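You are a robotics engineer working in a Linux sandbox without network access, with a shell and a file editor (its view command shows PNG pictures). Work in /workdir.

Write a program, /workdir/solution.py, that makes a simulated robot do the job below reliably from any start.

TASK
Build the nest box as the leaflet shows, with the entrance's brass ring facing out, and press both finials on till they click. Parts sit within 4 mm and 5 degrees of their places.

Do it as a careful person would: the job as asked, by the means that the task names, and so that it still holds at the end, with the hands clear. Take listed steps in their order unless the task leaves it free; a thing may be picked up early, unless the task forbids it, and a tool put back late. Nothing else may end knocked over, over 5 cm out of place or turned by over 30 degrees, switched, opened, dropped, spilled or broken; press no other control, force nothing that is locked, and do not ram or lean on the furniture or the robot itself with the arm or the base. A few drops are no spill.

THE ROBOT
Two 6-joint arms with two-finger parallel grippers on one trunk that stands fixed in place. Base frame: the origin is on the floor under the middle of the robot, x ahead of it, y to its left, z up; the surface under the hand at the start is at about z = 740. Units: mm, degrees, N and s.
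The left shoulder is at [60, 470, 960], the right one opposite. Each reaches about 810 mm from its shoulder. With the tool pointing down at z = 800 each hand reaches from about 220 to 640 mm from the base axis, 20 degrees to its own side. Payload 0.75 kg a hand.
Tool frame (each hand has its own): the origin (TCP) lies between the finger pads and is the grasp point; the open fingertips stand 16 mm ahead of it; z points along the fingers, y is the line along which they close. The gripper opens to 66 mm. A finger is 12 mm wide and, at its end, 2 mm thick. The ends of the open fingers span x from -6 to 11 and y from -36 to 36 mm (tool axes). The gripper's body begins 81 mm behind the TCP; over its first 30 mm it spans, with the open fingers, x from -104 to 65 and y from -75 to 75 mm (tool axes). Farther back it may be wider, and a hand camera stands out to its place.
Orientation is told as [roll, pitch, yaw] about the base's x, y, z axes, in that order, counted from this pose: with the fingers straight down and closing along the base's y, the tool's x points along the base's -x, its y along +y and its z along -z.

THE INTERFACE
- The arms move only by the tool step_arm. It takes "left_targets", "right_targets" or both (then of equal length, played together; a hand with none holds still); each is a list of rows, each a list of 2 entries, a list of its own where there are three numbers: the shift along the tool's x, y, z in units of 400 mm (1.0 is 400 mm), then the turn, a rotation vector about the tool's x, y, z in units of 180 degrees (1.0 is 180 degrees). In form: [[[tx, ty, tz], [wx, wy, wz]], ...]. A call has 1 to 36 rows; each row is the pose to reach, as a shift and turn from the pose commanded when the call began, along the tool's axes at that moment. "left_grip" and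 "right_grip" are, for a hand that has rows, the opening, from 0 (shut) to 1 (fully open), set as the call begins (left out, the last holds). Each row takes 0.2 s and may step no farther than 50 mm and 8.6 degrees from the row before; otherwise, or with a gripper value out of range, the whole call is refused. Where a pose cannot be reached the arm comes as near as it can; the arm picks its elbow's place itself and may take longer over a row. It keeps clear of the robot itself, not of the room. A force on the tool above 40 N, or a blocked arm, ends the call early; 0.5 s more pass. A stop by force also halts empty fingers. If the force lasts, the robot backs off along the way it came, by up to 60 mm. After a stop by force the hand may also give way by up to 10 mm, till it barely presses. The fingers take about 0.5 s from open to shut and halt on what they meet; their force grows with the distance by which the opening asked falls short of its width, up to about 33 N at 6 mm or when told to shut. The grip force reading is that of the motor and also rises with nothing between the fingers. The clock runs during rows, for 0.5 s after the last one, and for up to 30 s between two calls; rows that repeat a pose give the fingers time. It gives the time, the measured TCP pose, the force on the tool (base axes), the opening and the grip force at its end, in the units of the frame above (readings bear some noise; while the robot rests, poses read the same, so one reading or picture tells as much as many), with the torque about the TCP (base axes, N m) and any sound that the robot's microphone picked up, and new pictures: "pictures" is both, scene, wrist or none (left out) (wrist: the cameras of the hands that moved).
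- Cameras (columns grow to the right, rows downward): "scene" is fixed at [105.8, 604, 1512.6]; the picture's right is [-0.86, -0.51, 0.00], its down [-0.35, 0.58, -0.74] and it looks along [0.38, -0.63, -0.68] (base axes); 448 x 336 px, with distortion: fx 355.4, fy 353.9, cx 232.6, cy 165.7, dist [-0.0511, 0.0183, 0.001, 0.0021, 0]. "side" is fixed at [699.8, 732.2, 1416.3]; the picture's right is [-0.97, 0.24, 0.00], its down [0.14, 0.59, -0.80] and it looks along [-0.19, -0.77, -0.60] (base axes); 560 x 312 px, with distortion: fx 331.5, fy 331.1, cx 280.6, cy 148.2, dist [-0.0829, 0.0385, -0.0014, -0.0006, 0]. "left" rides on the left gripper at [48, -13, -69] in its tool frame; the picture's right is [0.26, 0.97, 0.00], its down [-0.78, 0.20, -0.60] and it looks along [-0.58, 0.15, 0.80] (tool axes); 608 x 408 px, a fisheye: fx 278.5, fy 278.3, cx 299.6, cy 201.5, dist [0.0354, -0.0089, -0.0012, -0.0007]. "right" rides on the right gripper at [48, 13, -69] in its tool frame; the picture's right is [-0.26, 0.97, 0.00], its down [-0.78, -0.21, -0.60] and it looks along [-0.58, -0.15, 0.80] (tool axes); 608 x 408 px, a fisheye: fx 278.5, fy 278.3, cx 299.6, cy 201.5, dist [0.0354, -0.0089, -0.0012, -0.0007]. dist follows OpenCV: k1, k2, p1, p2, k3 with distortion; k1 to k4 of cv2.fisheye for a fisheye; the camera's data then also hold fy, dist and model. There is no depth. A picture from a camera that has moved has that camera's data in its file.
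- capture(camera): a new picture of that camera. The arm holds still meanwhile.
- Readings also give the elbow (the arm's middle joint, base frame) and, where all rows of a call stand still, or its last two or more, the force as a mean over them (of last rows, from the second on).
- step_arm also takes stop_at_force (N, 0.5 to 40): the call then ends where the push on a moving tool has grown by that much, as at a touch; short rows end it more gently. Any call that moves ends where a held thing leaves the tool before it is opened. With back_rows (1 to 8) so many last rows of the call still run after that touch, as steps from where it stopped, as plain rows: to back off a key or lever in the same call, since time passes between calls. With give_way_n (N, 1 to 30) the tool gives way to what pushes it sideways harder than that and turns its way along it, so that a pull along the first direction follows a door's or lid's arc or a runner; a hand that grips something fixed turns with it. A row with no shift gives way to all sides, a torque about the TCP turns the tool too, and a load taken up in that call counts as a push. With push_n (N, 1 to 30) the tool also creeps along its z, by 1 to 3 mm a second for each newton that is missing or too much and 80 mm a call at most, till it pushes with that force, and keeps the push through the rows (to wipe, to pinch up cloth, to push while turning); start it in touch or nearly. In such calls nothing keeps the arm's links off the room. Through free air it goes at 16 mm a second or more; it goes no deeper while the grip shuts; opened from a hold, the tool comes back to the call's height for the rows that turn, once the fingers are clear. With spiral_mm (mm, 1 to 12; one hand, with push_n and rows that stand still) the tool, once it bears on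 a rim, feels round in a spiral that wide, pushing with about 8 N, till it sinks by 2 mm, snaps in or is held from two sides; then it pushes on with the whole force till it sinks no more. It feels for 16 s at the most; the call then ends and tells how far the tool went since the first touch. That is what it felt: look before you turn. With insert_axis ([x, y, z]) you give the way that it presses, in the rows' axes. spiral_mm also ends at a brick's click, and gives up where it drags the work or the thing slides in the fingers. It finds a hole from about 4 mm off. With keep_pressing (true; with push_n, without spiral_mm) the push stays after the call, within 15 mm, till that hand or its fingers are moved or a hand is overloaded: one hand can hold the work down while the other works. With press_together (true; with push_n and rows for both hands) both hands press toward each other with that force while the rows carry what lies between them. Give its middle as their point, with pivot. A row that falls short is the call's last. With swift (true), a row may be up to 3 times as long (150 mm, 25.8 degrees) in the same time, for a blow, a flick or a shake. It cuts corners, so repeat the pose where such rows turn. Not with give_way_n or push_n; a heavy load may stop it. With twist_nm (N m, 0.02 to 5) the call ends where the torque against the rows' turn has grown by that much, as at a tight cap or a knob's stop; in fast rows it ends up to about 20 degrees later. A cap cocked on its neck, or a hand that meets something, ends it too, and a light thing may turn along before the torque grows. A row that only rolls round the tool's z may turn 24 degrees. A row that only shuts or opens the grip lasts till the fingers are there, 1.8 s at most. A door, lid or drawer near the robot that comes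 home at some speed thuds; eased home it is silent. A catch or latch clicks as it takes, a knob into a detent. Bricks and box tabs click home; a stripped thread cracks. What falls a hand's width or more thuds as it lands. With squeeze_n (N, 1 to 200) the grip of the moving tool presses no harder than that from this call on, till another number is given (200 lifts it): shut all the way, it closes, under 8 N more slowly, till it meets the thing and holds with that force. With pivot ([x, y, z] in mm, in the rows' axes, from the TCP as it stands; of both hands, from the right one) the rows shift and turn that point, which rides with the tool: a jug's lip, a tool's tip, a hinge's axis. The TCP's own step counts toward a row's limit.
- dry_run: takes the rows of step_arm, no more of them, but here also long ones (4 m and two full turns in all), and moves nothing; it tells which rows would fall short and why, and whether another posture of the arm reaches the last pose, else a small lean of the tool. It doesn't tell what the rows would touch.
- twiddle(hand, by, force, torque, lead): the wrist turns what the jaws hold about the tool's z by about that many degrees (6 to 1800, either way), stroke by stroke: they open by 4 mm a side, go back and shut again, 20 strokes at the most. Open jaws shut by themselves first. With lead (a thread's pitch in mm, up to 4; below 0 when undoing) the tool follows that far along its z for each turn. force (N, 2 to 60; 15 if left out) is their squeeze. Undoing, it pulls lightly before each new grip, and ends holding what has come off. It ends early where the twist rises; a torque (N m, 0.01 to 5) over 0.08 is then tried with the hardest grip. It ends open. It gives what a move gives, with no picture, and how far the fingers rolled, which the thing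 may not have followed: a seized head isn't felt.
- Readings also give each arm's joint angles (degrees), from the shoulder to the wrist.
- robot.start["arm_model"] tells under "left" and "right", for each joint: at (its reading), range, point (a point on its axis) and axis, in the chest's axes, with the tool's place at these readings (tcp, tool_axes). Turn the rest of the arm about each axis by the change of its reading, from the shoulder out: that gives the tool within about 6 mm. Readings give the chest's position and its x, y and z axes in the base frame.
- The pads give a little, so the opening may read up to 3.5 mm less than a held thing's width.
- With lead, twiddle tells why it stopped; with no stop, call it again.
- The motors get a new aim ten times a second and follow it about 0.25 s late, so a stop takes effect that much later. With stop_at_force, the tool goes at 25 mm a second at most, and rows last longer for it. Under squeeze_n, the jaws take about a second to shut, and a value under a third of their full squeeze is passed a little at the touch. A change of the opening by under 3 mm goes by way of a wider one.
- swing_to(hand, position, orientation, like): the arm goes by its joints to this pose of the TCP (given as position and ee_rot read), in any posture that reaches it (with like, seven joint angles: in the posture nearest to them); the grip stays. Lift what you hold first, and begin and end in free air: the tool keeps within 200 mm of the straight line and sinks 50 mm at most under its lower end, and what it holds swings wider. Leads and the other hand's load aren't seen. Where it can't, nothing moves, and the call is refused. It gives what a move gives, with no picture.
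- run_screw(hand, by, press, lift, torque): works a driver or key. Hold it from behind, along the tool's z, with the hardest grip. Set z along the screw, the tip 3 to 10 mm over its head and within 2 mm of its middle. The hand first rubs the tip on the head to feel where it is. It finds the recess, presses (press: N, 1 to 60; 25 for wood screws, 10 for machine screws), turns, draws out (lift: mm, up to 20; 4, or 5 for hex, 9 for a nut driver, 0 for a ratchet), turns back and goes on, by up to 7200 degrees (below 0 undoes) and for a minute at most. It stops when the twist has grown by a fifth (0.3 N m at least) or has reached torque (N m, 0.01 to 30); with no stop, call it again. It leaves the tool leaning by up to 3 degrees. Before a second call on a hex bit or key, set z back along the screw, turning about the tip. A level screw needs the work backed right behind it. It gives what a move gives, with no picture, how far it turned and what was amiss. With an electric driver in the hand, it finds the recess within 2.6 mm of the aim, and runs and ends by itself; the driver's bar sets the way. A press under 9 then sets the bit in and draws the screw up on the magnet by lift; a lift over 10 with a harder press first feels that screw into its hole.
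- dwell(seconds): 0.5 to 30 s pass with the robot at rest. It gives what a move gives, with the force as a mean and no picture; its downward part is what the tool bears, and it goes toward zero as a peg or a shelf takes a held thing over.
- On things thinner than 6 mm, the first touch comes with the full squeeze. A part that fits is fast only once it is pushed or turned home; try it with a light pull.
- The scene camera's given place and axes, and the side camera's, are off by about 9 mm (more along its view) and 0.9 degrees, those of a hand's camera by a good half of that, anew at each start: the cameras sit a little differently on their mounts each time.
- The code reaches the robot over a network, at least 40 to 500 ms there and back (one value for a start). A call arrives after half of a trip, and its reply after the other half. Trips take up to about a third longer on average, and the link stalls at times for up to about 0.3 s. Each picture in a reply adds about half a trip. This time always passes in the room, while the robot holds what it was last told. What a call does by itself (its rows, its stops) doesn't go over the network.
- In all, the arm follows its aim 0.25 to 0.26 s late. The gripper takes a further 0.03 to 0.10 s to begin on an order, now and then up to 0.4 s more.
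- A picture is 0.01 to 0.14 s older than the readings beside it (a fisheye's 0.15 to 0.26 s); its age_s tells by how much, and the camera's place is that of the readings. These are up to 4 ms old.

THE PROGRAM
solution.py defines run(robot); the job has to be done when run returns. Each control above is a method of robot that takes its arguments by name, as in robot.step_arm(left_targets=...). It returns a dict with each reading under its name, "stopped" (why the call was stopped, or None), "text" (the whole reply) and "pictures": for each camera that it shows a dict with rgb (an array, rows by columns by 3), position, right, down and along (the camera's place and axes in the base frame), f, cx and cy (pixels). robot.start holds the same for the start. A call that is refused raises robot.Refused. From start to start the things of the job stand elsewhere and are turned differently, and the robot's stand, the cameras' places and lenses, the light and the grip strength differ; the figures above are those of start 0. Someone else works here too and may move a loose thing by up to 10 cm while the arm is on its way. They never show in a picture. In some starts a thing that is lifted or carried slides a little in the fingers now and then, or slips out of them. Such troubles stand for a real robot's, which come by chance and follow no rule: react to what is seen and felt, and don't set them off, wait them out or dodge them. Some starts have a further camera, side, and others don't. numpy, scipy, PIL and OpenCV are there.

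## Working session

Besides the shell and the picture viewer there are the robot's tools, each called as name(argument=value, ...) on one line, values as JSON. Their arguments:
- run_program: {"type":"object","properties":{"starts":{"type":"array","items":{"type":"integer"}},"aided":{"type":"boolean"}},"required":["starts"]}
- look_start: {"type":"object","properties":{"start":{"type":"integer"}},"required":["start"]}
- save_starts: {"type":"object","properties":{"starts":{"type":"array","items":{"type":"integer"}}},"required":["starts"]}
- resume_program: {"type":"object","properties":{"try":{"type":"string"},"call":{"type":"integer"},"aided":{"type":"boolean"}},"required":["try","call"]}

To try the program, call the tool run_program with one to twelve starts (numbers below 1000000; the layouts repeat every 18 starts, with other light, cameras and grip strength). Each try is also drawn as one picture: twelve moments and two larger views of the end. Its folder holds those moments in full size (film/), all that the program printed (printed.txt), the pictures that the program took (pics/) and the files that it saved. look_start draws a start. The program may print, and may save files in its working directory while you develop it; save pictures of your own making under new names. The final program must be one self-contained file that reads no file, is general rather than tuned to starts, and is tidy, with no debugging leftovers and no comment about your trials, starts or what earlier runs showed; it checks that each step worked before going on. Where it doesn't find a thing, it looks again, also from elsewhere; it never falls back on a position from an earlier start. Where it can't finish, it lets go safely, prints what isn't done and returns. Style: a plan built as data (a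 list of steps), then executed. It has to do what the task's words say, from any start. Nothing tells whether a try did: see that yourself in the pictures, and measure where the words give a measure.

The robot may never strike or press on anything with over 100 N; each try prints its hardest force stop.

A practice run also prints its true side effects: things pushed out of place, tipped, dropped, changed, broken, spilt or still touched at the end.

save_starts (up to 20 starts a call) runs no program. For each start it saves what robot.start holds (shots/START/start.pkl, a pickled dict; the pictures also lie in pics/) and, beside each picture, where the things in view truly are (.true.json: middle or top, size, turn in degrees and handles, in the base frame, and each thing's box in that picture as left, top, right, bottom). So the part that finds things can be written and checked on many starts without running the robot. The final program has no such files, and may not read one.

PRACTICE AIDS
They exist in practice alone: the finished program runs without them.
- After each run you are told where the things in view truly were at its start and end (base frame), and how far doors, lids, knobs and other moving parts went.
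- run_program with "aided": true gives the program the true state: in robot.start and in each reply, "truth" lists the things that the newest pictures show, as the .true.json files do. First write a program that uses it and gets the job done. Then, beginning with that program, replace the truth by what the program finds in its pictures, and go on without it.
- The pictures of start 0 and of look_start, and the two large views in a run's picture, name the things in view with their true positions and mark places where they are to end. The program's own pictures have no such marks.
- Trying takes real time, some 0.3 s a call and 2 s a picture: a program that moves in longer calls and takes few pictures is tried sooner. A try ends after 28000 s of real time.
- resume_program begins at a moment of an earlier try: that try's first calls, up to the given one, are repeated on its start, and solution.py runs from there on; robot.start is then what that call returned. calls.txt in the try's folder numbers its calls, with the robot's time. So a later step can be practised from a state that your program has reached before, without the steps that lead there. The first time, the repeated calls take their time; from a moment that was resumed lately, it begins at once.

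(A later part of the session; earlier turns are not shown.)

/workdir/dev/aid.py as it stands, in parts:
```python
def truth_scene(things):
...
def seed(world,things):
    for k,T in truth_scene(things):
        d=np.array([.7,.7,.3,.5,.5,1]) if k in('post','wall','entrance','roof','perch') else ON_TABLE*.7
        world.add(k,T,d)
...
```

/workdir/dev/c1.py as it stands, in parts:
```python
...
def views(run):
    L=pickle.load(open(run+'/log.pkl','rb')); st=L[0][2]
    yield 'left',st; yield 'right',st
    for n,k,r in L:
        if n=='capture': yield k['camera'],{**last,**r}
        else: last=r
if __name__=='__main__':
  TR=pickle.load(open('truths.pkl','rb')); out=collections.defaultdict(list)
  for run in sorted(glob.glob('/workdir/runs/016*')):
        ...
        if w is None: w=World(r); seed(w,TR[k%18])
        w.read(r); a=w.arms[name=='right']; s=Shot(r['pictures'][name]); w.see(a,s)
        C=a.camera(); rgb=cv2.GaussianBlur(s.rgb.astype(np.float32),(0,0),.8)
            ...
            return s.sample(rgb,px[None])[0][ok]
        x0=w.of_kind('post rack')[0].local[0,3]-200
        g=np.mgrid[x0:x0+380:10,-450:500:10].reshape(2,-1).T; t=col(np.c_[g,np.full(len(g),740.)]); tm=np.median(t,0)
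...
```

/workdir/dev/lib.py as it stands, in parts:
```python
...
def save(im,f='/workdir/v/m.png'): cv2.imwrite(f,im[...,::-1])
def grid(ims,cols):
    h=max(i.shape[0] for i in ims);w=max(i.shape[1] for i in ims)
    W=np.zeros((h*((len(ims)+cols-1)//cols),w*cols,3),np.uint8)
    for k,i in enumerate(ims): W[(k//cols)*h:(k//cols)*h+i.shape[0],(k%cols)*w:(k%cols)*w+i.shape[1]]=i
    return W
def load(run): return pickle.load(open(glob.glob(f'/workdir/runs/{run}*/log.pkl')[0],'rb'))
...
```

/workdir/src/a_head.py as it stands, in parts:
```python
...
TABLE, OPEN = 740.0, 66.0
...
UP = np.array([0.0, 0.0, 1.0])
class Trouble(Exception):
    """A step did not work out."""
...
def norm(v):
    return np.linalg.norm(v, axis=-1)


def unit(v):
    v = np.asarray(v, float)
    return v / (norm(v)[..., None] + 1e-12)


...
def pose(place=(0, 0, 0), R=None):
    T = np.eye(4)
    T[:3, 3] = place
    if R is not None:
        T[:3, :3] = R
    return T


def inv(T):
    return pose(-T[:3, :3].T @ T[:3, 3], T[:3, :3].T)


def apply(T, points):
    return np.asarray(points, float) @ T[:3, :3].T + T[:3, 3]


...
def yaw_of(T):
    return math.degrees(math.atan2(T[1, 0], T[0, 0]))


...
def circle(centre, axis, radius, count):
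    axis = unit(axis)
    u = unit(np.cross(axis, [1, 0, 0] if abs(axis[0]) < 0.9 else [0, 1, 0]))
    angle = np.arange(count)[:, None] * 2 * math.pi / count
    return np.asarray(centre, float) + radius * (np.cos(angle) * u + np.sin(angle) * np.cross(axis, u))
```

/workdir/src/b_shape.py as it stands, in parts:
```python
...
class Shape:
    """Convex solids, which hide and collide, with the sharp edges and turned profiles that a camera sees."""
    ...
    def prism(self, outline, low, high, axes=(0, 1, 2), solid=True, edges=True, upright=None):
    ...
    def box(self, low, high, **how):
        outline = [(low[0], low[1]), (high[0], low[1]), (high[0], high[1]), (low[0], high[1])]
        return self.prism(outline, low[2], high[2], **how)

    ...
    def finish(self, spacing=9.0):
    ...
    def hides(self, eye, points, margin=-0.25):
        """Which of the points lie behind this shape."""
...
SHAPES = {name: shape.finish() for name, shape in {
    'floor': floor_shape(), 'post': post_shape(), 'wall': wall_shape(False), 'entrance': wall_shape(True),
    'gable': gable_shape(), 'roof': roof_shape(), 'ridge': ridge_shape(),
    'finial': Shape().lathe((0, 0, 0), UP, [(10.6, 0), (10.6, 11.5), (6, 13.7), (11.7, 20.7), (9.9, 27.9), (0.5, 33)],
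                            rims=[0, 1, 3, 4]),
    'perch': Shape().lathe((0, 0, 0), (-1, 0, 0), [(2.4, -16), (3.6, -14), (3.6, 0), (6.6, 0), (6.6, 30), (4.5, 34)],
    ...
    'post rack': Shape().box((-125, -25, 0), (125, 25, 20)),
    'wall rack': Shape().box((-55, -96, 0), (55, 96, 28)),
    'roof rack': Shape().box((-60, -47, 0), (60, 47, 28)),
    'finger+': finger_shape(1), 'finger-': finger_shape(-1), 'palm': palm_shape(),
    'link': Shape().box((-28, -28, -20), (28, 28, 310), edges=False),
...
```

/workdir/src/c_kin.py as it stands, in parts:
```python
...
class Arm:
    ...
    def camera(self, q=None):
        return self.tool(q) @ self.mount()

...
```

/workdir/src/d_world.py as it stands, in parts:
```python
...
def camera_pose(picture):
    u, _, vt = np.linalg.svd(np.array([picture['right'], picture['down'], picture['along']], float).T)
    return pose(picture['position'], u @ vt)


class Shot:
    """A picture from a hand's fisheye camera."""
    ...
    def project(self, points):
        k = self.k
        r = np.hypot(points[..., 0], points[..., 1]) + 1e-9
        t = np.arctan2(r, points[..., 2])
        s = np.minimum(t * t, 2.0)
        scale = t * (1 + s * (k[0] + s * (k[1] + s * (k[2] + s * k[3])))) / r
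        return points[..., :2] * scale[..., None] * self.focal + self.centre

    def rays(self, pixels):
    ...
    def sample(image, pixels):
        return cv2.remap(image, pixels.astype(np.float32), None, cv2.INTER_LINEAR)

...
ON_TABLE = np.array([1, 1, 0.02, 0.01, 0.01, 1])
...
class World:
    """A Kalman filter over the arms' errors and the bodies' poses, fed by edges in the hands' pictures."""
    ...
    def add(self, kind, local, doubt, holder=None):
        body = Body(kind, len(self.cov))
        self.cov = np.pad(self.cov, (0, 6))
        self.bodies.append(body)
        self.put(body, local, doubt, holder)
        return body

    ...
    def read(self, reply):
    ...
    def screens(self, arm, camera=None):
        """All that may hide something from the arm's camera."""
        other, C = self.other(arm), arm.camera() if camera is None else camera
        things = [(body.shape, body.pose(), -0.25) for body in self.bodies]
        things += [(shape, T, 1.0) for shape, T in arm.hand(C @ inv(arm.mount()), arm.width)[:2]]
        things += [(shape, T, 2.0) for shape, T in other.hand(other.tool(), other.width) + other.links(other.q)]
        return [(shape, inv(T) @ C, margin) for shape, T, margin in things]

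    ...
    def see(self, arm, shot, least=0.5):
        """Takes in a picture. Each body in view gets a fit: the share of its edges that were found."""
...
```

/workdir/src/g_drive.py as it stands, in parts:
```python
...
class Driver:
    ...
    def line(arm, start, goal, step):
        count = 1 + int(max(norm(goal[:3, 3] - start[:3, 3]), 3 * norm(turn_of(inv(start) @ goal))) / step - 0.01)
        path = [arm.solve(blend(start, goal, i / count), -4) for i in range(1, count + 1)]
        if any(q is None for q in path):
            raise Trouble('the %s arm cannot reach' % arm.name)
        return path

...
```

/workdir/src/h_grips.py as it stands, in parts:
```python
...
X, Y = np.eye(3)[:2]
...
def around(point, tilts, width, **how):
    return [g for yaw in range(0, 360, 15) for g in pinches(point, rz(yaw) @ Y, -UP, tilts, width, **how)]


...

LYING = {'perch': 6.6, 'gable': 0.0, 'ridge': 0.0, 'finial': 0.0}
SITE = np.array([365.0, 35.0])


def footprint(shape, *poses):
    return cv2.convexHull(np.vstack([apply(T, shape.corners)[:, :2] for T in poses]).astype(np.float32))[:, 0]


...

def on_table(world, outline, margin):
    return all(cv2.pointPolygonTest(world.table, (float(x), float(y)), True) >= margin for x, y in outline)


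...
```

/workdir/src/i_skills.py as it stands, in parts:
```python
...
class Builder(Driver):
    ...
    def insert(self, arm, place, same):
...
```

View /workdir/v/m2.png

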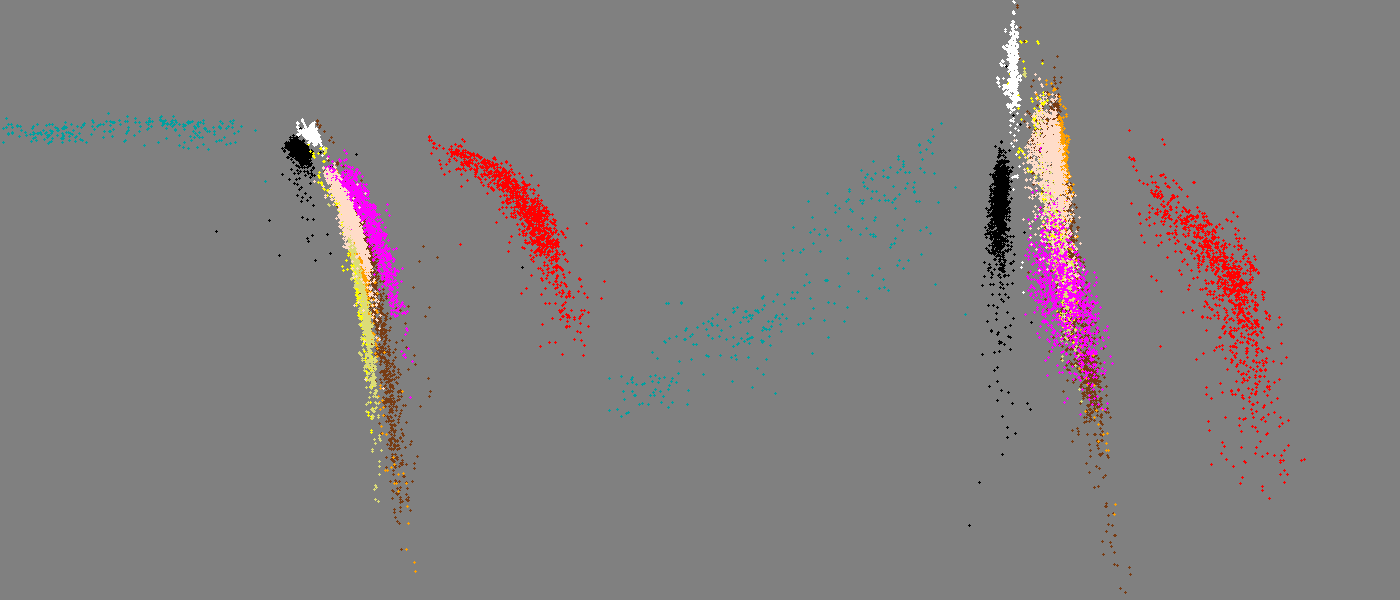

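```bash
cd /workdir/dev; cat > c3.py <<'E'
from c1 import *
TR=pickle.load(open('truths.pkl','rb')); w=None; ims=[]; V=[]
for name,r in views('/workdir/runs/016_start31'):
    if w is None: w=World(r); seed(w,TR[31%18])
    w.read(r); a=w.arms[name=='right']; s=Shot(r['pictures'][name]); w.see(a,s); V.append((s,a.camera()))
pickle.dump([(s.__dict__,C) for s,C in V],open('/tmp/V.pkl','wb'))
def tag(s,i):
    im=s.rgb.copy()
    for u in range(0,608,50): cv2.line(im,(u,0),(u,407),(255,0,255) if u%100==0 else (0,255,255),1) if 0 else cv2.putText(im,str(u),(u,12),0,.35,(255,0,255),1)
    return im
save(grid([V[i][0].rgb for i in (0,1,5,9)],2))
E
python c3.py
```

```text
(no output)
```

View /workdir/v/m.png

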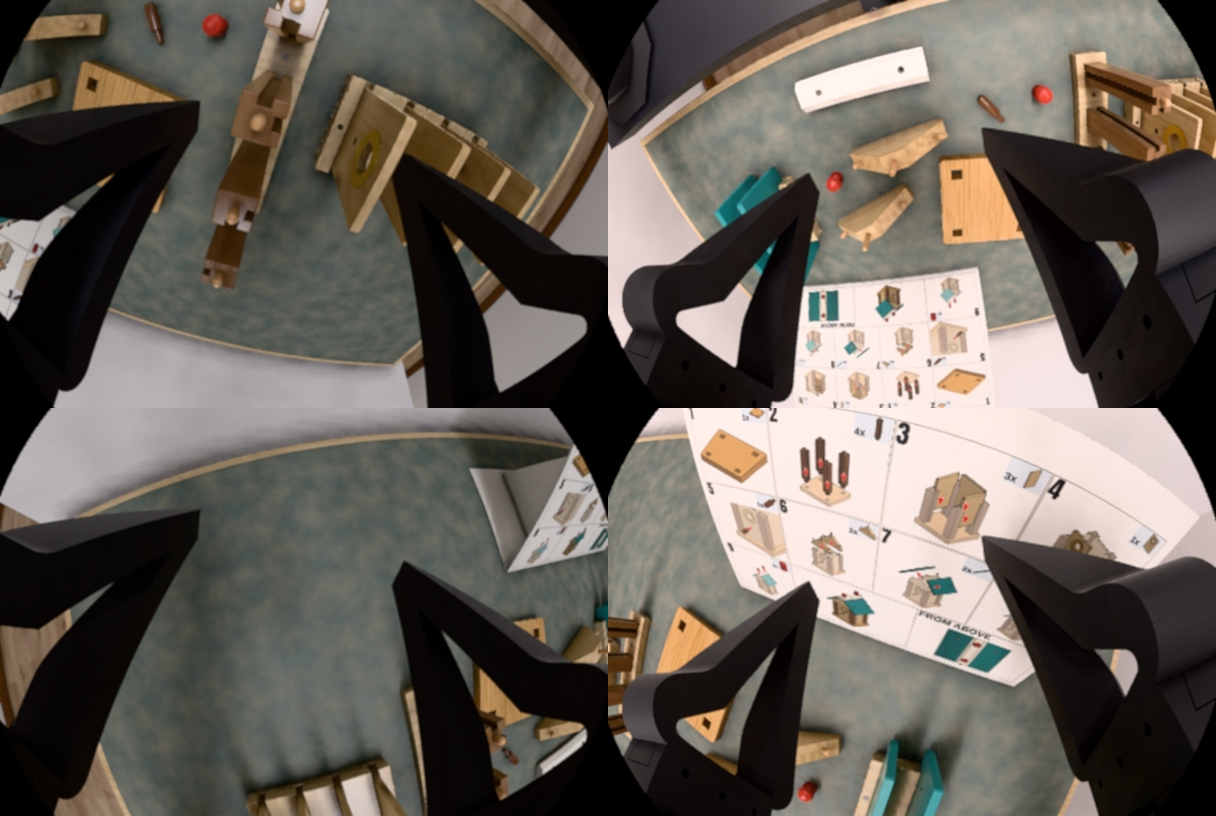

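```bash
cd /workdir/dev; cat > c4.py <<'E'
from c1 import *
from scipy.optimize import minimize
V=[]
for d,C in pickle.load(open('/tmp/V.pkl','rb')):
    s=Shot.__new__(Shot); s.__dict__=d; V.append((s,C))
def hit(i,u,v,z=740):
    s,C=V[i]; r=C[:3,:3]@s.rays([u,v]); return C[:3,3]+r*(z-C[2,3])/r[2]
for a in ((1,368,268),(5,510,163),(5,471,60),(9,131,179),(9,407,278)): print(a,hit(*a))
A,B=hit(9,131,179),hit(9,407,278); e=unit(A-B); n=np.cross(e,UP)
for u,v,P in ((76,0,A),(587,127,B)):
    s,C=V[9]; r=C[:3,:3]@s.rays([u,v]); X=C[:3,3]+r*((P-C[:3,3])@e)/(r@e); print((X-P)@n,X[2]-740)
print(norm(A-B),(A+B)/2,np.degrees(np.arctan2(n[1],n[0])))
st=pickle.load(open('/workdir/shots/13/start.pkl','rb'))
for cam in st['pictures']:
    if cam in('scene','side'):
        p=st['pictures'][cam]; im=cv2.resize(p['rgb'],None,fx=2,fy=2); C=camera_pose(p)
        for L in(300,330,360):
          P=np.array([B,A,A+L*(n*.5+UP*.866),B+L*(n*.5+UP*.866)]); q=apply(inv(C),P); px=cv2.projectPoints(q,np.zeros(3),np.zeros(3),np.array([[p['f'],0,p['cx']],[0,p['fy'],p['cy']],[0,0,1]]),np.array(p['dist']))[0][:,0]
          cv2.polylines(im,[(px*2).astype(np.int32)],True,(255,0,255),1)
        save(im)
E
python c4.py
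```

```text
(1, 368, 268) [669.44 -53.97 740.  ]
(5, 510, 163) [662.6  -66.49 740.  ]
(5, 471, 60) [856.46 -70.2  740.  ]
(9, 131, 179) [659.31 -45.22 740.  ]
(9, 407, 278) [ 640.95 -475.77  740.  ]
139.38312648823654 230.64582906010378
138.13694466330497 258.7830232710827
430.9417149900419 [ 650.13 -260.49  740.  ] -2.442597286770512
```

View /workdir/v/m.png

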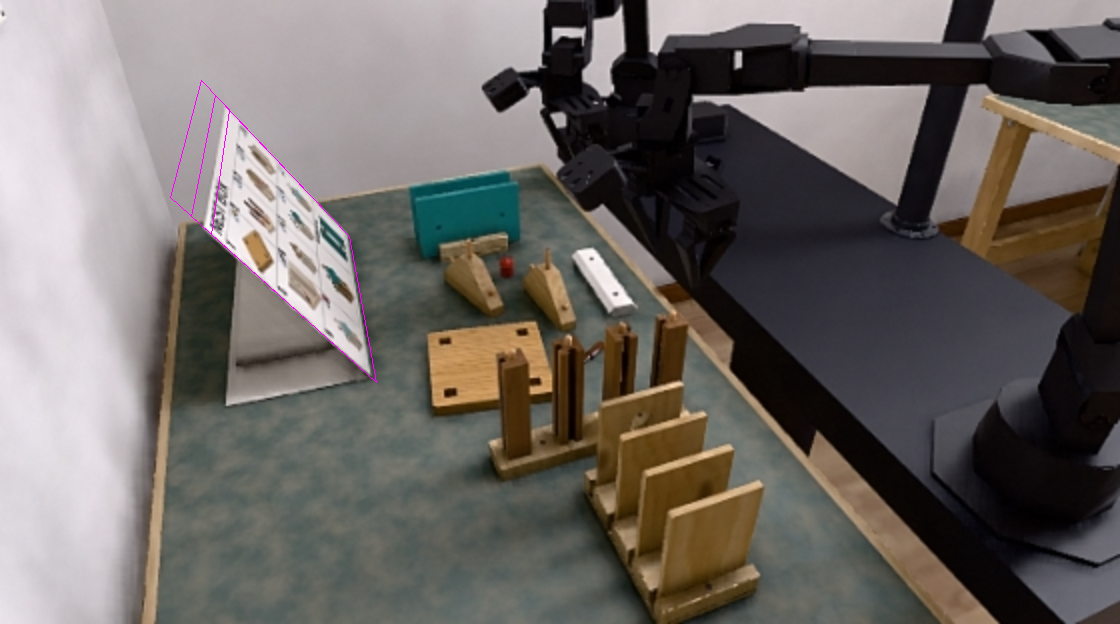

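```bash
cd /workdir/src; python - <<'E'
s=open('b_shape.py').read()
s=s.replace("""    'finger+':""","""    'leaflet': Shape().prism([(-80, 0), (120, 0), (80, 270), (72, 270)], -220, 220, axes=(0, 2, 1), edges=False),
    'finger+':""")
open('b_shape.py','w').write(s)
E
cat > e_find.py <<'E'


# ---------------------------------------------------------------- finding things

RACKS = {'post rack': ('post', [(x, 0, 20) for x in (-97.5, -32.5, 32.5, 97.5)], (-14, -14, 0), (14, 14, 140)),
         'wall rack': ('wall', [(0, y, 8) for y in (-75, -25, 25, 75)], (-47.5, -4, 20), (47.5, 4, 139)),
         'roof rack': ('roof', [(0, y, 8) for y in (-25, 25)], (-88, -5, 20), (88, 5, 110))}
LYING = {'perch': 6.6, 'gable': 0.0, 'ridge': 0.0, 'finial': 0.0}
ANYWHERE = np.array([[200, -600], [900, -600], [900, 650], [200, 650]], np.float32)


def footprint(shape, *poses):
    return cv2.convexHull(np.vstack([apply(T, shape.corners)[:, :2] for T in poses]).astype(np.float32))[:, 0]


def apart(a, b):
    """About how far two convex outlines lie apart; below 0 where they overlap."""
    ways = unit(np.vstack([np.roll(outline, 1, 0) - outline for outline in (a, b)])[:, ::-1] * [1, -1])
    a, b = a @ ways.T, b @ ways.T
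    return np.maximum(a.min(0) - b.max(0), b.min(0) - a.max(0)).max()


def depth_in(outline, points):
    """How far each point lies inside the convex outline."""
    inward = unit(np.roll(outline, -1, 0) - outline)[:, ::-1] * [-1, 1]
    return (points[..., :2] @ inward.T - (outline * inward).sum(1)).min(-1)


def table_grid(step, low=ANYWHERE.min(0), high=ANYWHERE.max(0)):
    return np.moveaxis(np.mgrid[low[0]:high[0]:step, low[1]:high[1]:step, TABLE:TABLE + 1][..., 0], 0, -1)


class View:
    """A picture and its readings. For each colour, a map tells where that colour is, where the bare table is, and
    where nothing can be told."""

    def __init__(self, arm, shot, reply):
        self.arm, self.shot, self.reply = arm, shot, reply
        self.tone = np.log(cv2.GaussianBlur(shot.rgb.astype(np.float32), (0, 0), 0.8) + 8)

    def settle(self, world):
        """Notes where the camera is and blanks what is already known."""
        arm, shot = self.arm, self.shot
        self.back = inv(arm.camera()).astype(np.float32)
        self.open = np.zeros(shot.rgb.shape[:2], np.float32)
        cv2.circle(self.open, shot.centre.astype(int), 292, 1, -1)
        for shape, back, margin in world.screens(arm):
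            self.blank(shape, inv(back), 3 if margin < 0 else 12)
        pixels = self.pixels(table_grid(12, (330, -400), (640, 450)))
        tones = shot.sample(self.tone, pixels)[shot.sample(self.open, pixels) > 0.9]
        if len(tones) > 60:
            arm.table_tone = np.median(tones[tones[:, 0] - tones[:, 1] < np.percentile(tones[:, 0] - tones[:, 1], 70)], 0)
        r, g, b = np.moveaxis(self.tone - arm.table_tone, -1, 0)
        warm, blue, light = r - g, b - g, (r + g + b) / 3
        self.colours = {'table': (np.abs(warm) < 0.07) & (blue < 0.035) & (light < 0.3) & (light > -0.8),
                        'white': (np.abs(warm - 0.05) < 0.08) & (light > 0.3), 'teal': warm < -0.2,
                        'wood': (warm > 0.13) & (warm < 0.62), 'red': warm > 0.62}

    def blank(self, shape, T, margin):
        for corners in shape.hulls:
            ends = apply(T, corners)
            points = np.vstack([(ends + (ends[:, None] - ends) * part).reshape(-1, 3) for part in (0.25, 0.5)] + [ends])
            points = points[points[:, 2] > 0.25 * norm(points)]
            if len(points):
                hull = cv2.convexHull(self.shot.project(points).astype(np.int32))
                cv2.fillConvexPoly(self.open, hull, 0)
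                cv2.polylines(self.open, [hull], True, 0, margin)

    def pixels(self, points):
        return self.shot.project(points.astype(np.float32) @ self.back[:3, :3].T + self.back[:3, 3]).astype(np.float32)

    def liking(self, colour):
        return self.open * (np.where(self.colours[colour], 1, -0.3) - 0.9 * self.colours['table']).astype(np.float32)


def table_outline(views):
    grid = table_grid(6)
    votes = sum(view.shot.sample(view.open * (view.colours['table'] - np.float32(0.4)), view.pixels(grid))
                for view in views)
    bare = cv2.morphologyEx((votes > 0.3).astype(np.uint8), cv2.MORPH_OPEN, np.ones((5, 5)))
    labels = cv2.connectedComponents(bare)[1]
    if not labels.any():
        raise Trouble('the table is not in sight')
    return cv2.convexHull(grid[labels == 1 + np.bincount(labels.ravel())[1:].argmax()][:, :2].astype(np.float32))[:, 0]


class Likeness:
    """What a thing looks like as it rests on the table; it looks the same again after a turn by period."""

    def __init__(self, shape, colour, period, rest=np.eye(4), coloured=slice(None)):
        self.shape, self.colour, self.period, self.rest = shape, colour, period, rest
        hulls = shape.hulls[coloured]
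        random, sizes = np.random.default_rng(0), np.array([ConvexHull(h).area for h in hulls])
        picks = [hulls[i] for i in random.choice(len(hulls), 60, p=sizes / sizes.sum())]
        self.inner = np.array([random.dirichlet(np.full(len(h), 1.5 / len(h))) @ h * 0.8 + 0.2 * h.mean(0) for h in picks])
        outline = footprint(shape, rest)
        ways = circle((0, 0, 0), UP, 1, 16)[:, :2]
        self.halo = apply(inv(rest), np.pad(outline[(outline @ ways.T).argmax(0)] + 12 * ways, ((0, 0), (0, 1))))
        self.step = float(np.clip(shape.radius / 11, 4, 18))

    def poses(self, spots):
        """The poses for rows of x, y and yaw."""
        T = np.tile(pose((0, 0, TABLE)), (len(spots), 1, 1))
        c, s = np.cos(np.radians(spots[:, 2])), np.sin(np.radians(spots[:, 2]))
        T[:, :2, 3], T[:, 0, 0], T[:, 1, 1], T[:, 1, 0], T[:, 0, 1] = spots[:, :2], c, c, s, -s
        return (T @ self.rest).astype(np.float32)

    def pixels(self, view, spots, points):
        T = self.poses(spots)
        return view.pixels(points.astype(np.float32) @ T[:, :3, :3].transpose(0, 2, 1) + T[:, None, :3, 3])

    def by_colour(self, views, spots, count=60):
        return np.array([view.shot.sample(view.like, self.pixels(view, spots, self.inner[:count])).mean(1)
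                         for view in views])

    def rate(self, views, spots, blur):
        """For each view and spot, how well the colour and the edges agree, and how much bare table lies around."""
        colour, edges, halo = self.by_colour(views, spots), [], []
        for view in views:
            eye = apply(inv(view.back @ self.poses(spots[:1])[0]), np.zeros(3))
            points, tangents, _ = self.shape.outline(eye, 0.01)
            if blur < 4:
                keep = ~self.shape.hides(eye, points)
                points, tangents = points[keep], tangents[keep]
            pick = np.linspace(0, len(points) - 1, 90).astype(int)
            pixels, ends = (self.pixels(view, spots, points[pick] + k * tangents[pick]) for k in (0, 1))
            u, v = np.moveaxis(unit(ends - pixels), -1, 0)
            grain = view.shot.sample(view.shot.grain(blur), pixels)
            agree = (grain[..., 0] * (v * v - u * u) - grain[..., 1] * 2 * u * v) * blur ** 0.5
            edges.append((agree * view.shot.sample(view.open, pixels)).mean(1))
            halo.append(view.shot.sample(view.open * view.colours['table'], self.pixels(view, spots, self.halo)).mean(1))
        return colour, np.array(edges), np.array(halo)

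    def score(self, views, spots, blur):
        colour, edges, halo = self.rate(views, spots, blur)
        return (colour + 2 * edges + 0.5 * halo).sum(0)

    def hunt(self, views, table, taken=()):
        """The best pose on the table clear of the outlines taken, its score, and its best marks in any one view."""
        for view in views:
            view.like = view.liking(self.colour)
        spots = table_grid(self.step, table.min(0), table.max(0)).reshape(-1, 3) * [1, 1, 0]
        spots = spots[depth_in(table, spots) > -5]
        for outline in taken:
            spots = spots[depth_in(outline, spots) < 0]
        yaws = np.arange(0, self.period, math.degrees(self.step / self.shape.radius))
        rough = np.max([self.by_colour(views, spots + [0, 0, yaw], 8).sum(0) for yaw in yaws[::1 + len(yaws) // 5]], 0)
        spots = spots[np.argsort(-rough)[:min(300, (rough > 0.1).sum())]]
        if not len(spots):
            return None, 0, np.zeros(3)
        spots = (spots[:, None] + np.outer(yaws, UP)).reshape(-1, 3)
        spots = spots[np.argsort(-self.by_colour(views, spots, 20).sum(0))[:1200]]
        spots = spots[np.argsort(-self.score(views, spots, 4))]
        found, random = [], np.random.default_rng(0)
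        size = np.array([1, 1, 57 / self.shape.radius]) * self.step
        while len(spots) and len(found) < 6:
            best = spots[0]
            spots = spots[norm((spots - best) / size) > 2.5]
            for share in (0.6, 0.3, 0.12):
                tries = np.vstack([best, best + share * size * random.normal(size=(80, 3))])
                scores = self.score(views, tries, 2)
                best = tries[scores.argmax()]
            found.append((scores.max(), best))
        score, best = max(found, key=lambda option: option[0])
        marks = np.array(self.rate(views, best[None], 2))[..., 0]
        return self.poses(best[None])[0].astype(float), score, marks[:, (marks[0] + 2 * marks[1]).argmax()]


def rack_likeness(name):
    kind, places, low, high = RACKS[name]
    shape = Shape().box(SHAPES[name].low, SHAPES[name].high)
    for place in np.array(places):
        shape.box(place + low, place + high)
    return Likeness(shape.finish(), 'teal' if kind == 'roof' else 'wood', 180, coloured=slice(kind == 'roof', None))


PANEL = Shape().prism([(-76, 0), (-73, 0), (79, 264), (76, 264)], -215, 215, axes=(0, 2, 1)).finish(40)
LIKENESS = {name: rack_likeness(name) for name in RACKS} | {
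    'leaflet': Likeness(PANEL, 'white', 360), 'floor': Likeness(SHAPES['floor'], 'wood', 90),
    'gable': Likeness(SHAPES['gable'], 'wood', 180), 'ridge': Likeness(SHAPES['ridge'], 'white', 180),
    'finial': Likeness(SHAPES['finial'], 'red', 1),
    'perch': Likeness(SHAPES['perch'], 'wood', 360, pose((9, 0, LYING['perch'])))}
E
python - <<'E'
s=open('/workdir/src/h_grips.py').read()
i=s.index("def footprint("); j=s.index("def on_table(")
s=s[:i]+s[j:]
s=s.replace("LYING = {'perch': 6.6, 'gable': 0.0, 'ridge': 0.0, 'finial': 0.0}\n","")
open('/workdir/src/h_grips.py','w').write(s)
E
cd ../dev; cat > c5.py <<'E'
from c1 import *
np.set_printoptions(precision=2)
TR=pickle.load(open('truths.pkl','rb'))
def err(kind,T,k):
    c=[t for kk,t in truth_scene(TR[k%18]) if kk==kind]
    if not c: return T[:2,3].round(),round(yaw_of(T))
    t=min(c,key=lambda t:norm(t[:3,3]-T[:3,3])); p=LIKENESS[kind].period
    return np.r_[(T-t)[:2,3],(yaw_of(T)-yaw_of(t)+p/2)%p-p/2].round()
for k in map(int,sys.argv[1:]):
    w=None; V=[]; t0=time.time()
    for name,r in views(f'/workdir/runs/016_start{k}'):
        if w is None: w=World(r)
        V.append(View(w.arms[name=='right'],Shot(r['pictures'][name]),r))
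    def replay():
        for v in V: w.read(v.reply); w.see(v.arm,v.shot); v.settle(w)
    replay(); table=table_outline(V); print('==',k,table.min(0),table.max(0),round(time.time()-t0,1))
    R=[LIKENESS['floor'].hunt([v],table) for v in V]
    print(' floor',*[f'{s:.1f}/{norm(err("floor",T,k)[:2]):.0f}' for T,s,m in R if T is not None],round(time.time()-t0,1))
    i=max(range(len(V)),key=lambda i:R[i][1]); w.add('floor',R[i][0],ON_TABLE*[25,25,1,1,1,5]); V.insert(0,V.pop(i)); replay(); table=table_outline(V)
    print(' floor',err('floor',w.bodies[0].local,k),table.min(0),round(time.time()-t0,1))
    for kind in ('leaflet','post rack','wall rack','roof rack',0,'ridge','gable','gable','finial','finial','perch','!ridge','!gable','!finial','!perch'):
        if kind==0: replay(); table=table_outline(V); print(' fits',[round(b.fit,1) for b in w.bodies],table.min(0)); continue
        T,s,m=LIKENESS[kind.strip('!')].hunt(V,table,[footprint(b.shape,b.pose()) for b in w.bodies])
        print(f'  {kind:10} {s:.1f}',m,T is not None and err(kind.strip('!'),T,k),round(time.time()-t0,1))
        if '!' in kind or T is None: continue
        new=[w.add(kind,T,ON_TABLE*4)]
        if kind in RACKS: new+=[w.add(RACKS[kind][0],pose(p),[1,1,.3,.5,.5,1],new[0]) for p in RACKS[kind][1]]
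        for v in V:
            for b in new: v.blank(b.shape,v.back@b.pose(),5)
E
python c5.py 18
```

```text
== 18 [ 302. -150.] [560. 648.] 0.9
 floor 1.3/315 0.9/179 1.7/324 2.6/13 1.9/299 1.4/50 0.8/289 2.8/6 2.6/2 2.0/16 3.6
 floor [-5.  0. -0.] [ 296. -546.] 4.6
  leaflet    8.6 [0.6  0.29 0.37] (array([ 837., -156.]), 11) 7.8
  post rack  13.3 [0.97 0.57 0.72] [-6.  2.  1.] 10.5
  wall rack  7.7 [1.   0.52 0.62] [-8.  0.  0.] 13.5
  roof rack  9.2 [0.92 0.62 0.76] [-1.  2.  3.] 16.0
 fits [np.float64(1.0), 0.0, np.float64(1.0), np.float64(0.9), np.float64(0.4), np.float64(0.5), 0.0, 0.0, 0.0, 0.0, 0.0, 0.0, np.float64(0.9), np.float64(0.9), np.float64(0.9)] [ 302. -600.]
  ridge      19.9 [1.   0.68 0.66] [-4.  0.  1.] 24.1
  gable      12.1 [1.   0.56 1.  ] [-3.  2.  1.] 27.1
  gable      11.0 [1.   0.55 0.69] [-3.  2. -0.] 30.7Traceback (most recent call last):
  File "/workdir/dev/c5.py", line 23, in <module>
    T,s,m=LIKENESS[kind.strip('!')].hunt(V,table,[footprint(b.shape,b.pose()) for b in w.bodies])
          ~~~~~~~~~~~~~~~~~~~~~~~~~~~~~~^^^^^^^^^^^^^^^^^^^^^^^^^^^^^^^^^^^^^^^^^^^^^^^^^^^^^^^^^
  File "/workdir/src/e_find.py", line 147, in hunt
    rough = np.max([self.by_colour(views, spots + [0, 0, yaw], 8).sum(0) for yaw in yaws[::1 + len(yaws) // 5]], 0)
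                    ~~~~~~~~~~~~~~^^^^^^^^^^^^^^^^^^^^^^^^^^^^^^^
  File "/workdir/src/e_find.py", line 113, in by_colour
    return np.array([view.shot.sample(view.like, self.pixels(view, spots, self.inner[:count])).mean(1)
                     ~~~~~~~~~~~~~~~~^^^^^^^^^^^^^^^^^^^^^^^^^^^^^^^^^^^^^^^^^^^^^^^^^^^^^^^^^
  File "/workdir/src/d_world.py", line 42, in sample
    return cv2.remap(image, pixels.astype(np.float32), None, cv2.INTER_LINEAR)
           ~~~~~~~~~^^^^^^^^^^^^^^^^^^^^^^^^^^^^^^^^^^^^^^^^^^^^^^^^^^^^^^^^^^
cv2.error: OpenCV(4.12.0) /io/opencv/modules/imgproc/src/imgwarp.cpp:1713: error: (-215:Assertion failed) dst.cols < SHRT_MAX && dst.rows < SHRT_MAX && src.cols < SHRT_MAX && src.rows < SHRT_MAX in function 'remap'
```

```bash
cd /workdir/dev; sed -i 's/np.clip(shape.radius \/ 11, 4, 18)/np.clip(shape.radius \/ 11, 6, 18)/' ../src/e_find.py; cat > c6.py <<'E'
from c1 import *
ims=[]
for k in (18,19,20,22,23,34):
    w=None; V=[]
    for name,r in views(f'/workdir/runs/016_start{k}'):
        if w is None: w=World(r)
        V.append(View(w.arms[name=='right'],Shot(r['pictures'][name]),r))
    for v in V: w.read(v.reply); w.see(v.arm,v.shot); v.settle(w)
    g=table_grid(6); t=sum(v.shot.sample(v.open*v.colours['table'],v.pixels(g)) for v in V); n=sum(v.shot.sample(v.open,v.pixels(g)) for v in V)
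    ims.append(cv2.resize((np.dstack([n-t,t,t*0])*60).clip(0,255).astype(np.uint8),None,fx=2,fy=2))
    v=V[8]; c=v.colours; ims.append(cv2.resize((sum(c[k][...,None]*np.array(x) for k,x in dict(table=(0,120,0),white=(255,255,255),teal=(0,200,255),wood=(200,150,50),red=(255,0,0)).items())*(.4+.6*v.open[...,None])).astype(np.uint8),(350,234)))
save(grid(ims,4))
E
python c6.py
```

```text
(no output)
```

View /workdir/v/m.png

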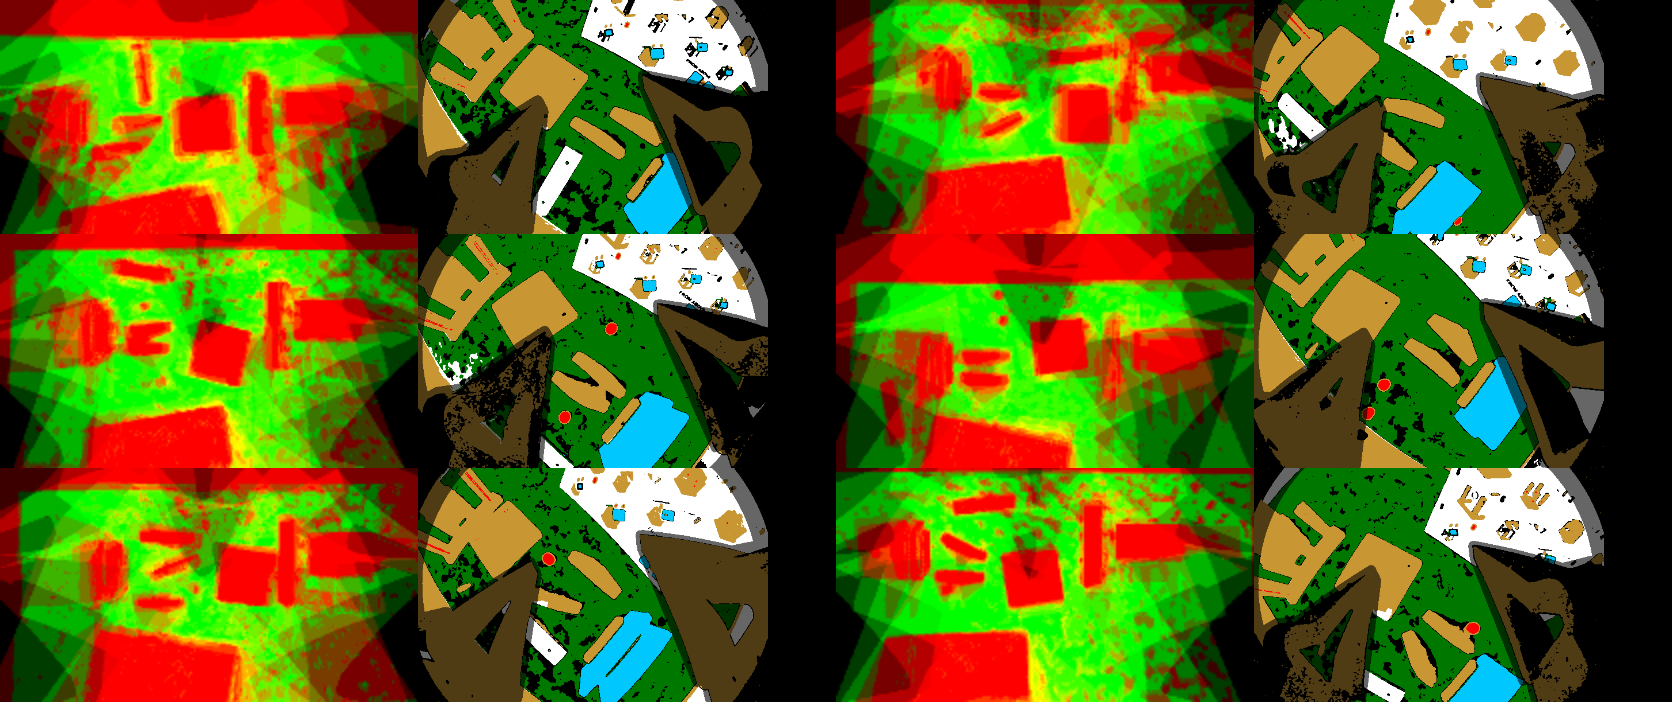

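```bash
cd /workdir/dev; python - <<'E'
f='/workdir/src/e_find.py'; s=open(f).read()
s=s.replace("[[200, -600], [900, -600], [900, 650], [200, 650]]","[[180, -600], [880, -600], [880, 650], [180, 650]]")
s=s.replace("""(np.abs(warm) < 0.07) & (blue < 0.035) & (light < 0.3) & (light > -0.8),""","""(np.abs(warm) < 0.08) & (blue < 0.05) & (light < 0.33) & (light > -0.8),""")
s=s.replace("(light > 0.3), 'teal'","(light > 0.33), 'teal'")
i=s.index("    votes = sum("); j=s.index("class Likeness")
s=s[:i]+'''    votes = sum(view.shot.sample(view.open * (view.colours['table'] - np.float32(0.3)), view.pixels(grid))
                for view in views)
    labels = cv2.connectedComponents(cv2.morphologyEx((votes > 0.5).astype(np.uint8), cv2.MORPH_OPEN, np.ones((5, 5))))[1]
    bare = (labels > 0) & (np.bincount(labels.ravel())[labels] > 150)
    if not bare.any():
        raise Trouble('the table is not in sight')
    return cv2.convexHull(grid[bare][:, :2].astype(np.float32))[:, 0]


'''+s[j:]
open(f,'w').write(s)
s=open('c5.py').read()
s=s.replace("[round(b.fit,1) for b in w.bodies],","").replace(",round(time.time()-t0,1))\n        if '!'",",end=';')\n        if '!'").replace("f'  {kind:10} {s:.1f}',m,","f' {kind[:6]} {s:.1f}',(m*100).astype(int),")
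s+="    print(round(time.time()-t0))\n"
open('c5.py','w').write(s)
E
(python c5.py 18 19 20 21 22 23 > /tmp/a.txt 2>&1 & python c5.py 25 26 28 30 31 34 > /tmp/b.txt 2>&1; wait); cat /tmp/a.txt /tmp/b.txt | sed 's/array//g; s/  */ /g; s/\.\([] ,]\)/\1/g'
```

```text
== 18 [ 300 -600] [876 648] 1.1
 floor 1.5/33 1.4/245 1.7/321 2.6/13 2.3/16 2.2/29 1.5/262 2.8/4 2.7/4 2.1/8 4.1
 floor [-5 0 -0] [ 294 -600] 4.9
 leafle 8.5 [55 29 39] (([ 839, -156]), 12); post r 13.4 [96 56 75] [-6 2 1]; wall r 7.7 [100 45 62] [-9 1 -0]; roof r 9.3 [92 55 72] [-3 1 4]; fits [ 300 -600]
 ridge 19.9 [100 67 77] [-3 1 0]; gable 12.2 [100 56 100] [-3 1 1]; gable 11.0 [100 55 69] [-3 2 -0]; finial 7.8 [100 74 100] [-3 3 -0]; finial 2.5 [100 54 78] [ -54 -209 -0]; perch 13.4 [99 50 86] [-5 1 0]; !ridge 0.0 [0 0 0] False; !gable 7.4 [98 1 12] [-267 17 20]; !finia 0.0 [0 0 0] False; !perch 11.2 [100 31 37] [-125 -199 -98];45
== 19 [ 198 -522] [876 648] 0.9
 floor 2.0/419 1.5/241 2.5/23 1.7/310 2.7/9 1.2/248 1.0/232 2.2/12 2.2/25 2.2/50 4.2
 floor [-4 -3 -0] [ 198 -534] 5.3
 leafle 7.5 [55 23 0] (([ 753, -124]), 10); post r 11.2 [92 62 93] [-5 -5 -0]; wall r 7.0 [100 65 42] [-3 -5 -0]; roof r 10.7 [86 62 62] [-4 -4 4]; fits [ 204 -534]
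 ridge 14.4 [100 67 63] [-4 -4 0]; gable 16.5 [100 55 68] [-3 -4 -0]; gable 13.5 [97 48 37] [-3 -3 -0]; finial 7.6 [100 67 89] [-4 -3 0]; finial 5.4 [100 58 75] [ 140 -385 -0]; perch 7.1 [98 40 75] [-3 -4 -2]; !ridge 3.4 [75 27 17] [ 125 -659 89]; !gable 5.3 [95 24 43] [-282 -102 -3]; !finia 0.0 [0 0 0] False; !perch 6.8 [100 19 41] [-108 -185 -59];51
== 20 [ 240 -570] [876 648] 0.8
 floor 1.6/244 1.4/203 1.7/316 2.6/7 2.2/3 1.4/331 1.4/209 2.7/8 2.2/5 2.2/12 3.4
 floor [0 0 0] [ 252 -582] 4.1
 leafle 8.1 [69 43 50] (([ 828, -135]), 12); post r 13.2 [100 63 73] [ 0 -0 -0]; wall r 7.7 [87 43 44] [2 0 0]; roof r 11.9 [100 66 75] [ 0 -1 3]; fits [ 258 -582]
 ridge 16.7 [ 95 67 100] [1 0 0]; gable 15.3 [100 61 61] [ 1 1 -0]; gable 11.4 [100 55 99] [ 1 0 -0]; finial 18.4 [100 69 100] [-222 -45 0]; finial 15.0 [100 76 94] [0 1 0]; perch 9.4 [ 98 46 100] [-0 1 0]; !ridge 1.8 [72 21 31] [ -28 -427 -83]; !gable 2.7 [ 0 0 67] [ 22 11 -53]; !finia 0.0 [0 0 0] False; !perch 3.2 [91 5 36] [ 63 -543 164];40
== 21 [ 228 -486] [876 648] 1.0
 floor 1.8/331 1.2/273 2.6/42 1.8/247 2.9/19 1.3/305 0.9/418 0.9/350 2.1/28 2.2/43 3.4
 floor [-2 -3 -0] [ 252 -486] 4.1
 leafle 7.1 [53 18 50] (([ 731, -177]), 3); post r 11.4 [100 65 73] [-1 -1 0]; wall r 6.1 [92 51 75] [ 1 -0 -0]; roof r 9.4 [92 64 62] [-5 -3 3]; fits [ 252 -486]
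 ridge 9.7 [ 94 55 100] [-3 -1 -0]; gable 13.8 [100 52 100] [-5 -2 -0]; gable 10.5 [100 46 93] [-3 -2 -1]; finial 16.4 [100 78 100] [-4 -2 0]; finial 5.9 [100 72 66] [-117 -155 -0]; perch 13.1 [99 44 87] [-3 -2 -2]; !ridge 1.7 [60 19 31] [ -68 -445 89]; !gable 7.9 [93 30 43] [-209 -156 4]; !finia 0.0 [0 0 0] False; !perch 9.9 [100 31 43] [-102 -343 110];35
== 22 [ 336 -570] [876 648] 0.7
 floor 0.9/578 1.8/236 1.9/319 2.2/21 2.4/13 2.0/321 1.8/229 2.5/11 2.0/13 2.0/33 2.7
 floor [ 2 -8 -1] [ 354 -588] 3.4
 leafle 7.4 [68 37 2] (([ 850, -130]), -11); post r 8.1 [100 46 75] [ 4 -6 -1]; wall r 6.6 [72 49 75] [ 5 -7 -1]; roof r 10.1 [71 71 15] [-3 -8 2]; fits [ 354 -588]
 ridge 5.4 [100 64 87] [-4 -9 -1]; gable 13.0 [100 47 100] [ 0 -7 -0]; gable 11.5 [100 54 92] [-1 -8 -1]; finial 15.4 [100 79 100] [-1 -6 -0]; finial 13.1 [100 78 100] [-75 -18 -0]; perch 9.4 [ 98 51 100] [ 1 -6 -2]; !ridge 2.3 [42 25 31] [-340 -171 -10]; !gable 7.2 [100 30 43] [-219 332 -0]; !finia 0.0 [0 0 0] False; !perch 8.9 [100 27 39] [-56 114 89];35
== 23 [ 246 -558] [876 648] 0.6
 floor 1.7/10 1.3/254 2.0/17 2.4/11 2.8/8 1.3/284 1.2/254 2.1/7 2.7/6 2.0/16 2.8
 floor [-3 4 0] [ 258 -528] 3.9
 leafle 8.3 [46 29 0] (([766, -99]), -10); post r 12.4 [100 51 87] [0 4 0]; wall r 6.6 [66 38 74] [0 3 0]; roof r 10.5 [100 63 56] [-2 4 3]; fits [ 258 -528]
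 ridge 14.4 [100 67 100] [-2 4 -0]; gable 14.2 [100 52 52] [-1 3 -0]; gable 12.9 [100 49 100] [-1 4 -1]; finial 15.4 [100 65 88] [263 58 0]; finial 12.2 [100 81 93] [-2 4 -0]; perch 12.1 [99 42 87] [-1 3 -3]; !ridge 2.7 [91 30 25] [ -19 -457 -88]; !gable 5.9 [99 14 41] [-242 340 -20]; !finia 0.0 [0 0 0] False; !perch 2.4 [85 0 50] [ -38 -668 -159];34
== 25 [ 252 -600] [876 648] 1.1
 floor 1.9/287 1.3/251 1.9/277 2.6/5 2.5/7 1.4/320 0.9/475 2.6/4 2.1/16 1.4/19 4.0
 floor [ 0 1 -0] [ 258 -582] 4.7
 leafle 6.5 [40 30 50] (([ 815, -233]), 2); post r 12.8 [100 58 43] [2 2 0]; wall r 8.3 [96 47 50] [4 1 0]; roof r 10.9 [95 65 69] [2 1 2]; fits [ 258 -582]
 ridge 17.0 [100 68 93] [2 2 0]; gable 14.1 [100 52 100] [2 1 0]; gable 10.7 [100 56 100] [1 1 0]; finial 14.7 [100 78 100] [ 2 1 -0]; finial 11.6 [100 73 91] [ -4 -65 0]; perch 7.7 [100 25 43] [-38 363 -90]; !ridge 2.6 [85 29 6] [-256 -465 -74]; !gable 6.3 [100 22 41] [-147 285 15]; !finia 0.0 [0 0 0] False; !perch 6.2 [100 25 43] [-39 276 -90];47
== 26 [ 294 -582] [876 618] 0.8
 floor 1.8/353 1.5/223 1.9/294 2.2/12 2.3/5 1.8/325 1.4/219 2.6/11 2.3/8 2.2/6 3.6
 floor [-2 5 0] [ 306 -582] 4.6
 leafle 6.4 [70 45 25] (([ 827, -156]), -17); post r 11.5 [100 54 78] [-4 3 0]; wall r 9.3 [100 59 68] [-5 1 1]; roof r 9.4 [88 63 16] [1 4 3]; fits [ 300 -576]
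 ridge 15.7 [97 74 91] [-0 3 1]; gable 12.9 [100 51 87] [1 4 1]; gable 10.2 [100 57 82] [-0 4 1]; finial 12.9 [100 76 100] [-3 4 -0]; finial 9.0 [100 80 100] [ -31 -136 0]; perch 10.1 [100 28 38] [-104 183 84]; !ridge 1.4 [15 22 25] [ 27 -375 -3]; !gable 7.4 [100 18 34] [-264 403 2]; !finia 0.0 [0 0 0] False; !perch 9.8 [100 29 40] [-104 248 82];48
== 28 [ 258 -600] [876 636] 0.9
 floor 2.6/13 2.2/14 1.8/327 2.8/8 1.8/337 1.5/346 1.3/476 2.7/10 1.7/239 1.1/192 3.9
 floor [-4 -0 0] [ 252 -600] 4.8
 leafle 5.7 [59 37 24] (([ 736, -368]), 17); post r 13.9 [100 59 72] [-2 1 -0]; wall r 9.0 [95 50 54] [-1 1 0]; roof r 9.0 [91 50 75] [-5 -0 2]; fits [ 252 -600]
 ridge 18.8 [100 70 93] [-4 0 -1]; gable 13.2 [100 54 100] [-4 1 0]; gable 12.8 [100 52 98] [-4 -0 2]; finial 17.9 [100 75 100] [-4 1 0]; finial 9.1 [100 70 81] [ 37 -243 0]; perch 12.7 [99 43 99] [-3 1 2]; !ridge 0.8 [-3 20 0] [ 51 -425 -64]; !gable 3.8 [87 15 25] [-141 772 -67]; !finia 0.0 [0 0 0] False; !perch 11.1 [100 26 38] [-66 -77 79];41
== 30 [ 228 -564] [876 648] 0.7
 floor 2.1/16 2.0/36 1.5/355 2.6/17 1.6/390 1.5/358 0.9/206 2.9/13 1.6/259 1.2/55 3.7
 floor [ 5 -4 -0] [ 258 -588] 4.4
 leafle 9.1 [67 23 0] (([ 723, -144]), 4); post r 12.6 [100 54 80] [ 5 -3 0]; wall r 5.9 [66 33 45] [ 6 -4 -0]; roof r 12.5 [100 73 48] [ 2 -5 3]; fits [ 258 -588]
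 ridge 16.8 [93 66 99] [ 3 -4 -1]; gable 16.0 [100 58 68] [ 4 -4 -0]; gable 11.3 [100 47 100] [ 3 -5 0]; finial 16.1 [100 79 100] [ 48 298 0]; finial 16.1 [100 72 100] [ 3 -2 0]; perch 17.1 [100 45 100] [ 4 -4 -1]; !ridge 2.8 [37 28 25] [ 131 -439 -89]; !gable 7.8 [100 22 43] [-227 362 -3]; !finia 0.0 [0 0 0] False; !perch 8.1 [100 27 43] [-104 108 86];37
== 31 [ 222 -600] [876 648] 0.7
 floor 1.7/326 1.6/28 1.8/340 2.2/21 2.1/14 1.1/371 0.8/190 2.5/17 1.8/252 0.9/151 4.0
 floor [-9 0 -0] [ 198 -600] 4.9
 leafle 6.6 [87 11 50] (([ 720, -250]), -4); post r 13.6 [82 54 75] [-7 0 0]; wall r 9.8 [98 50 52] [-10 1 -0]; roof r 9.1 [97 60 68] [-9 2 2]; fits [ 198 -600]
 ridge 13.1 [95 68 67] [-9 0 0]; gable 12.6 [100 62 100] [-8 0 -0]; gable 11.5 [100 56 83] [-8 0 0]; finial 16.8 [100 74 90] [ 48 -324 0]; finial 13.3 [100 73 99] [-9 0 0]; perch 9.0 [ 99 49 100] [-9 0 0]; !ridge 1.7 [43 21 25] [606 792 -87]; !gable 5.9 [83 31 37] [-192 339 -3]; !finia 0.0 [0 0 0] False; !perch 7.6 [99 26 42] [-175 -386 -122];40
== 34 [ 210 -600] [876 642] 0.6
 floor 1.6/19 1.3/226 1.8/353 2.8/8 2.1/5 1.3/377 1.2/221 2.8/7 1.8/259 1.3/7 2.8
 floor [ 0 -1 -0] [ 204 -600] 3.4
 leafle 7.6 [71 21 25] (([ 778, -233]), 5); post r 13.7 [100 53 68] [-1 -1 -0]; wall r 8.2 [85 45 66] [-2 -2 1]; roof r 10.3 [89 55 68] [ 2 -2 3]; fits [ 204 -600]
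 ridge 16.3 [96 66 75] [ 1 -1 1]; gable 15.4 [100 59 93] [ 2 1 -0]; gable 11.5 [100 50 100] [2 0 0]; finial 9.0 [100 64 75] [ 2 1 -0]; finial 1.6 [68 29 75] [-100 -203 0]; perch 7.0 [ 99 46 100] [ 1 -1 -0]; !ridge 0.2 [ 0 2 37] [139 722 87]; !gable 6.2 [100 26 43] [-238 16 28]; !finia 0.0 [0 0 0] False; !perch 6.3 [99 22 43] [ -88 -232 -105];37
```

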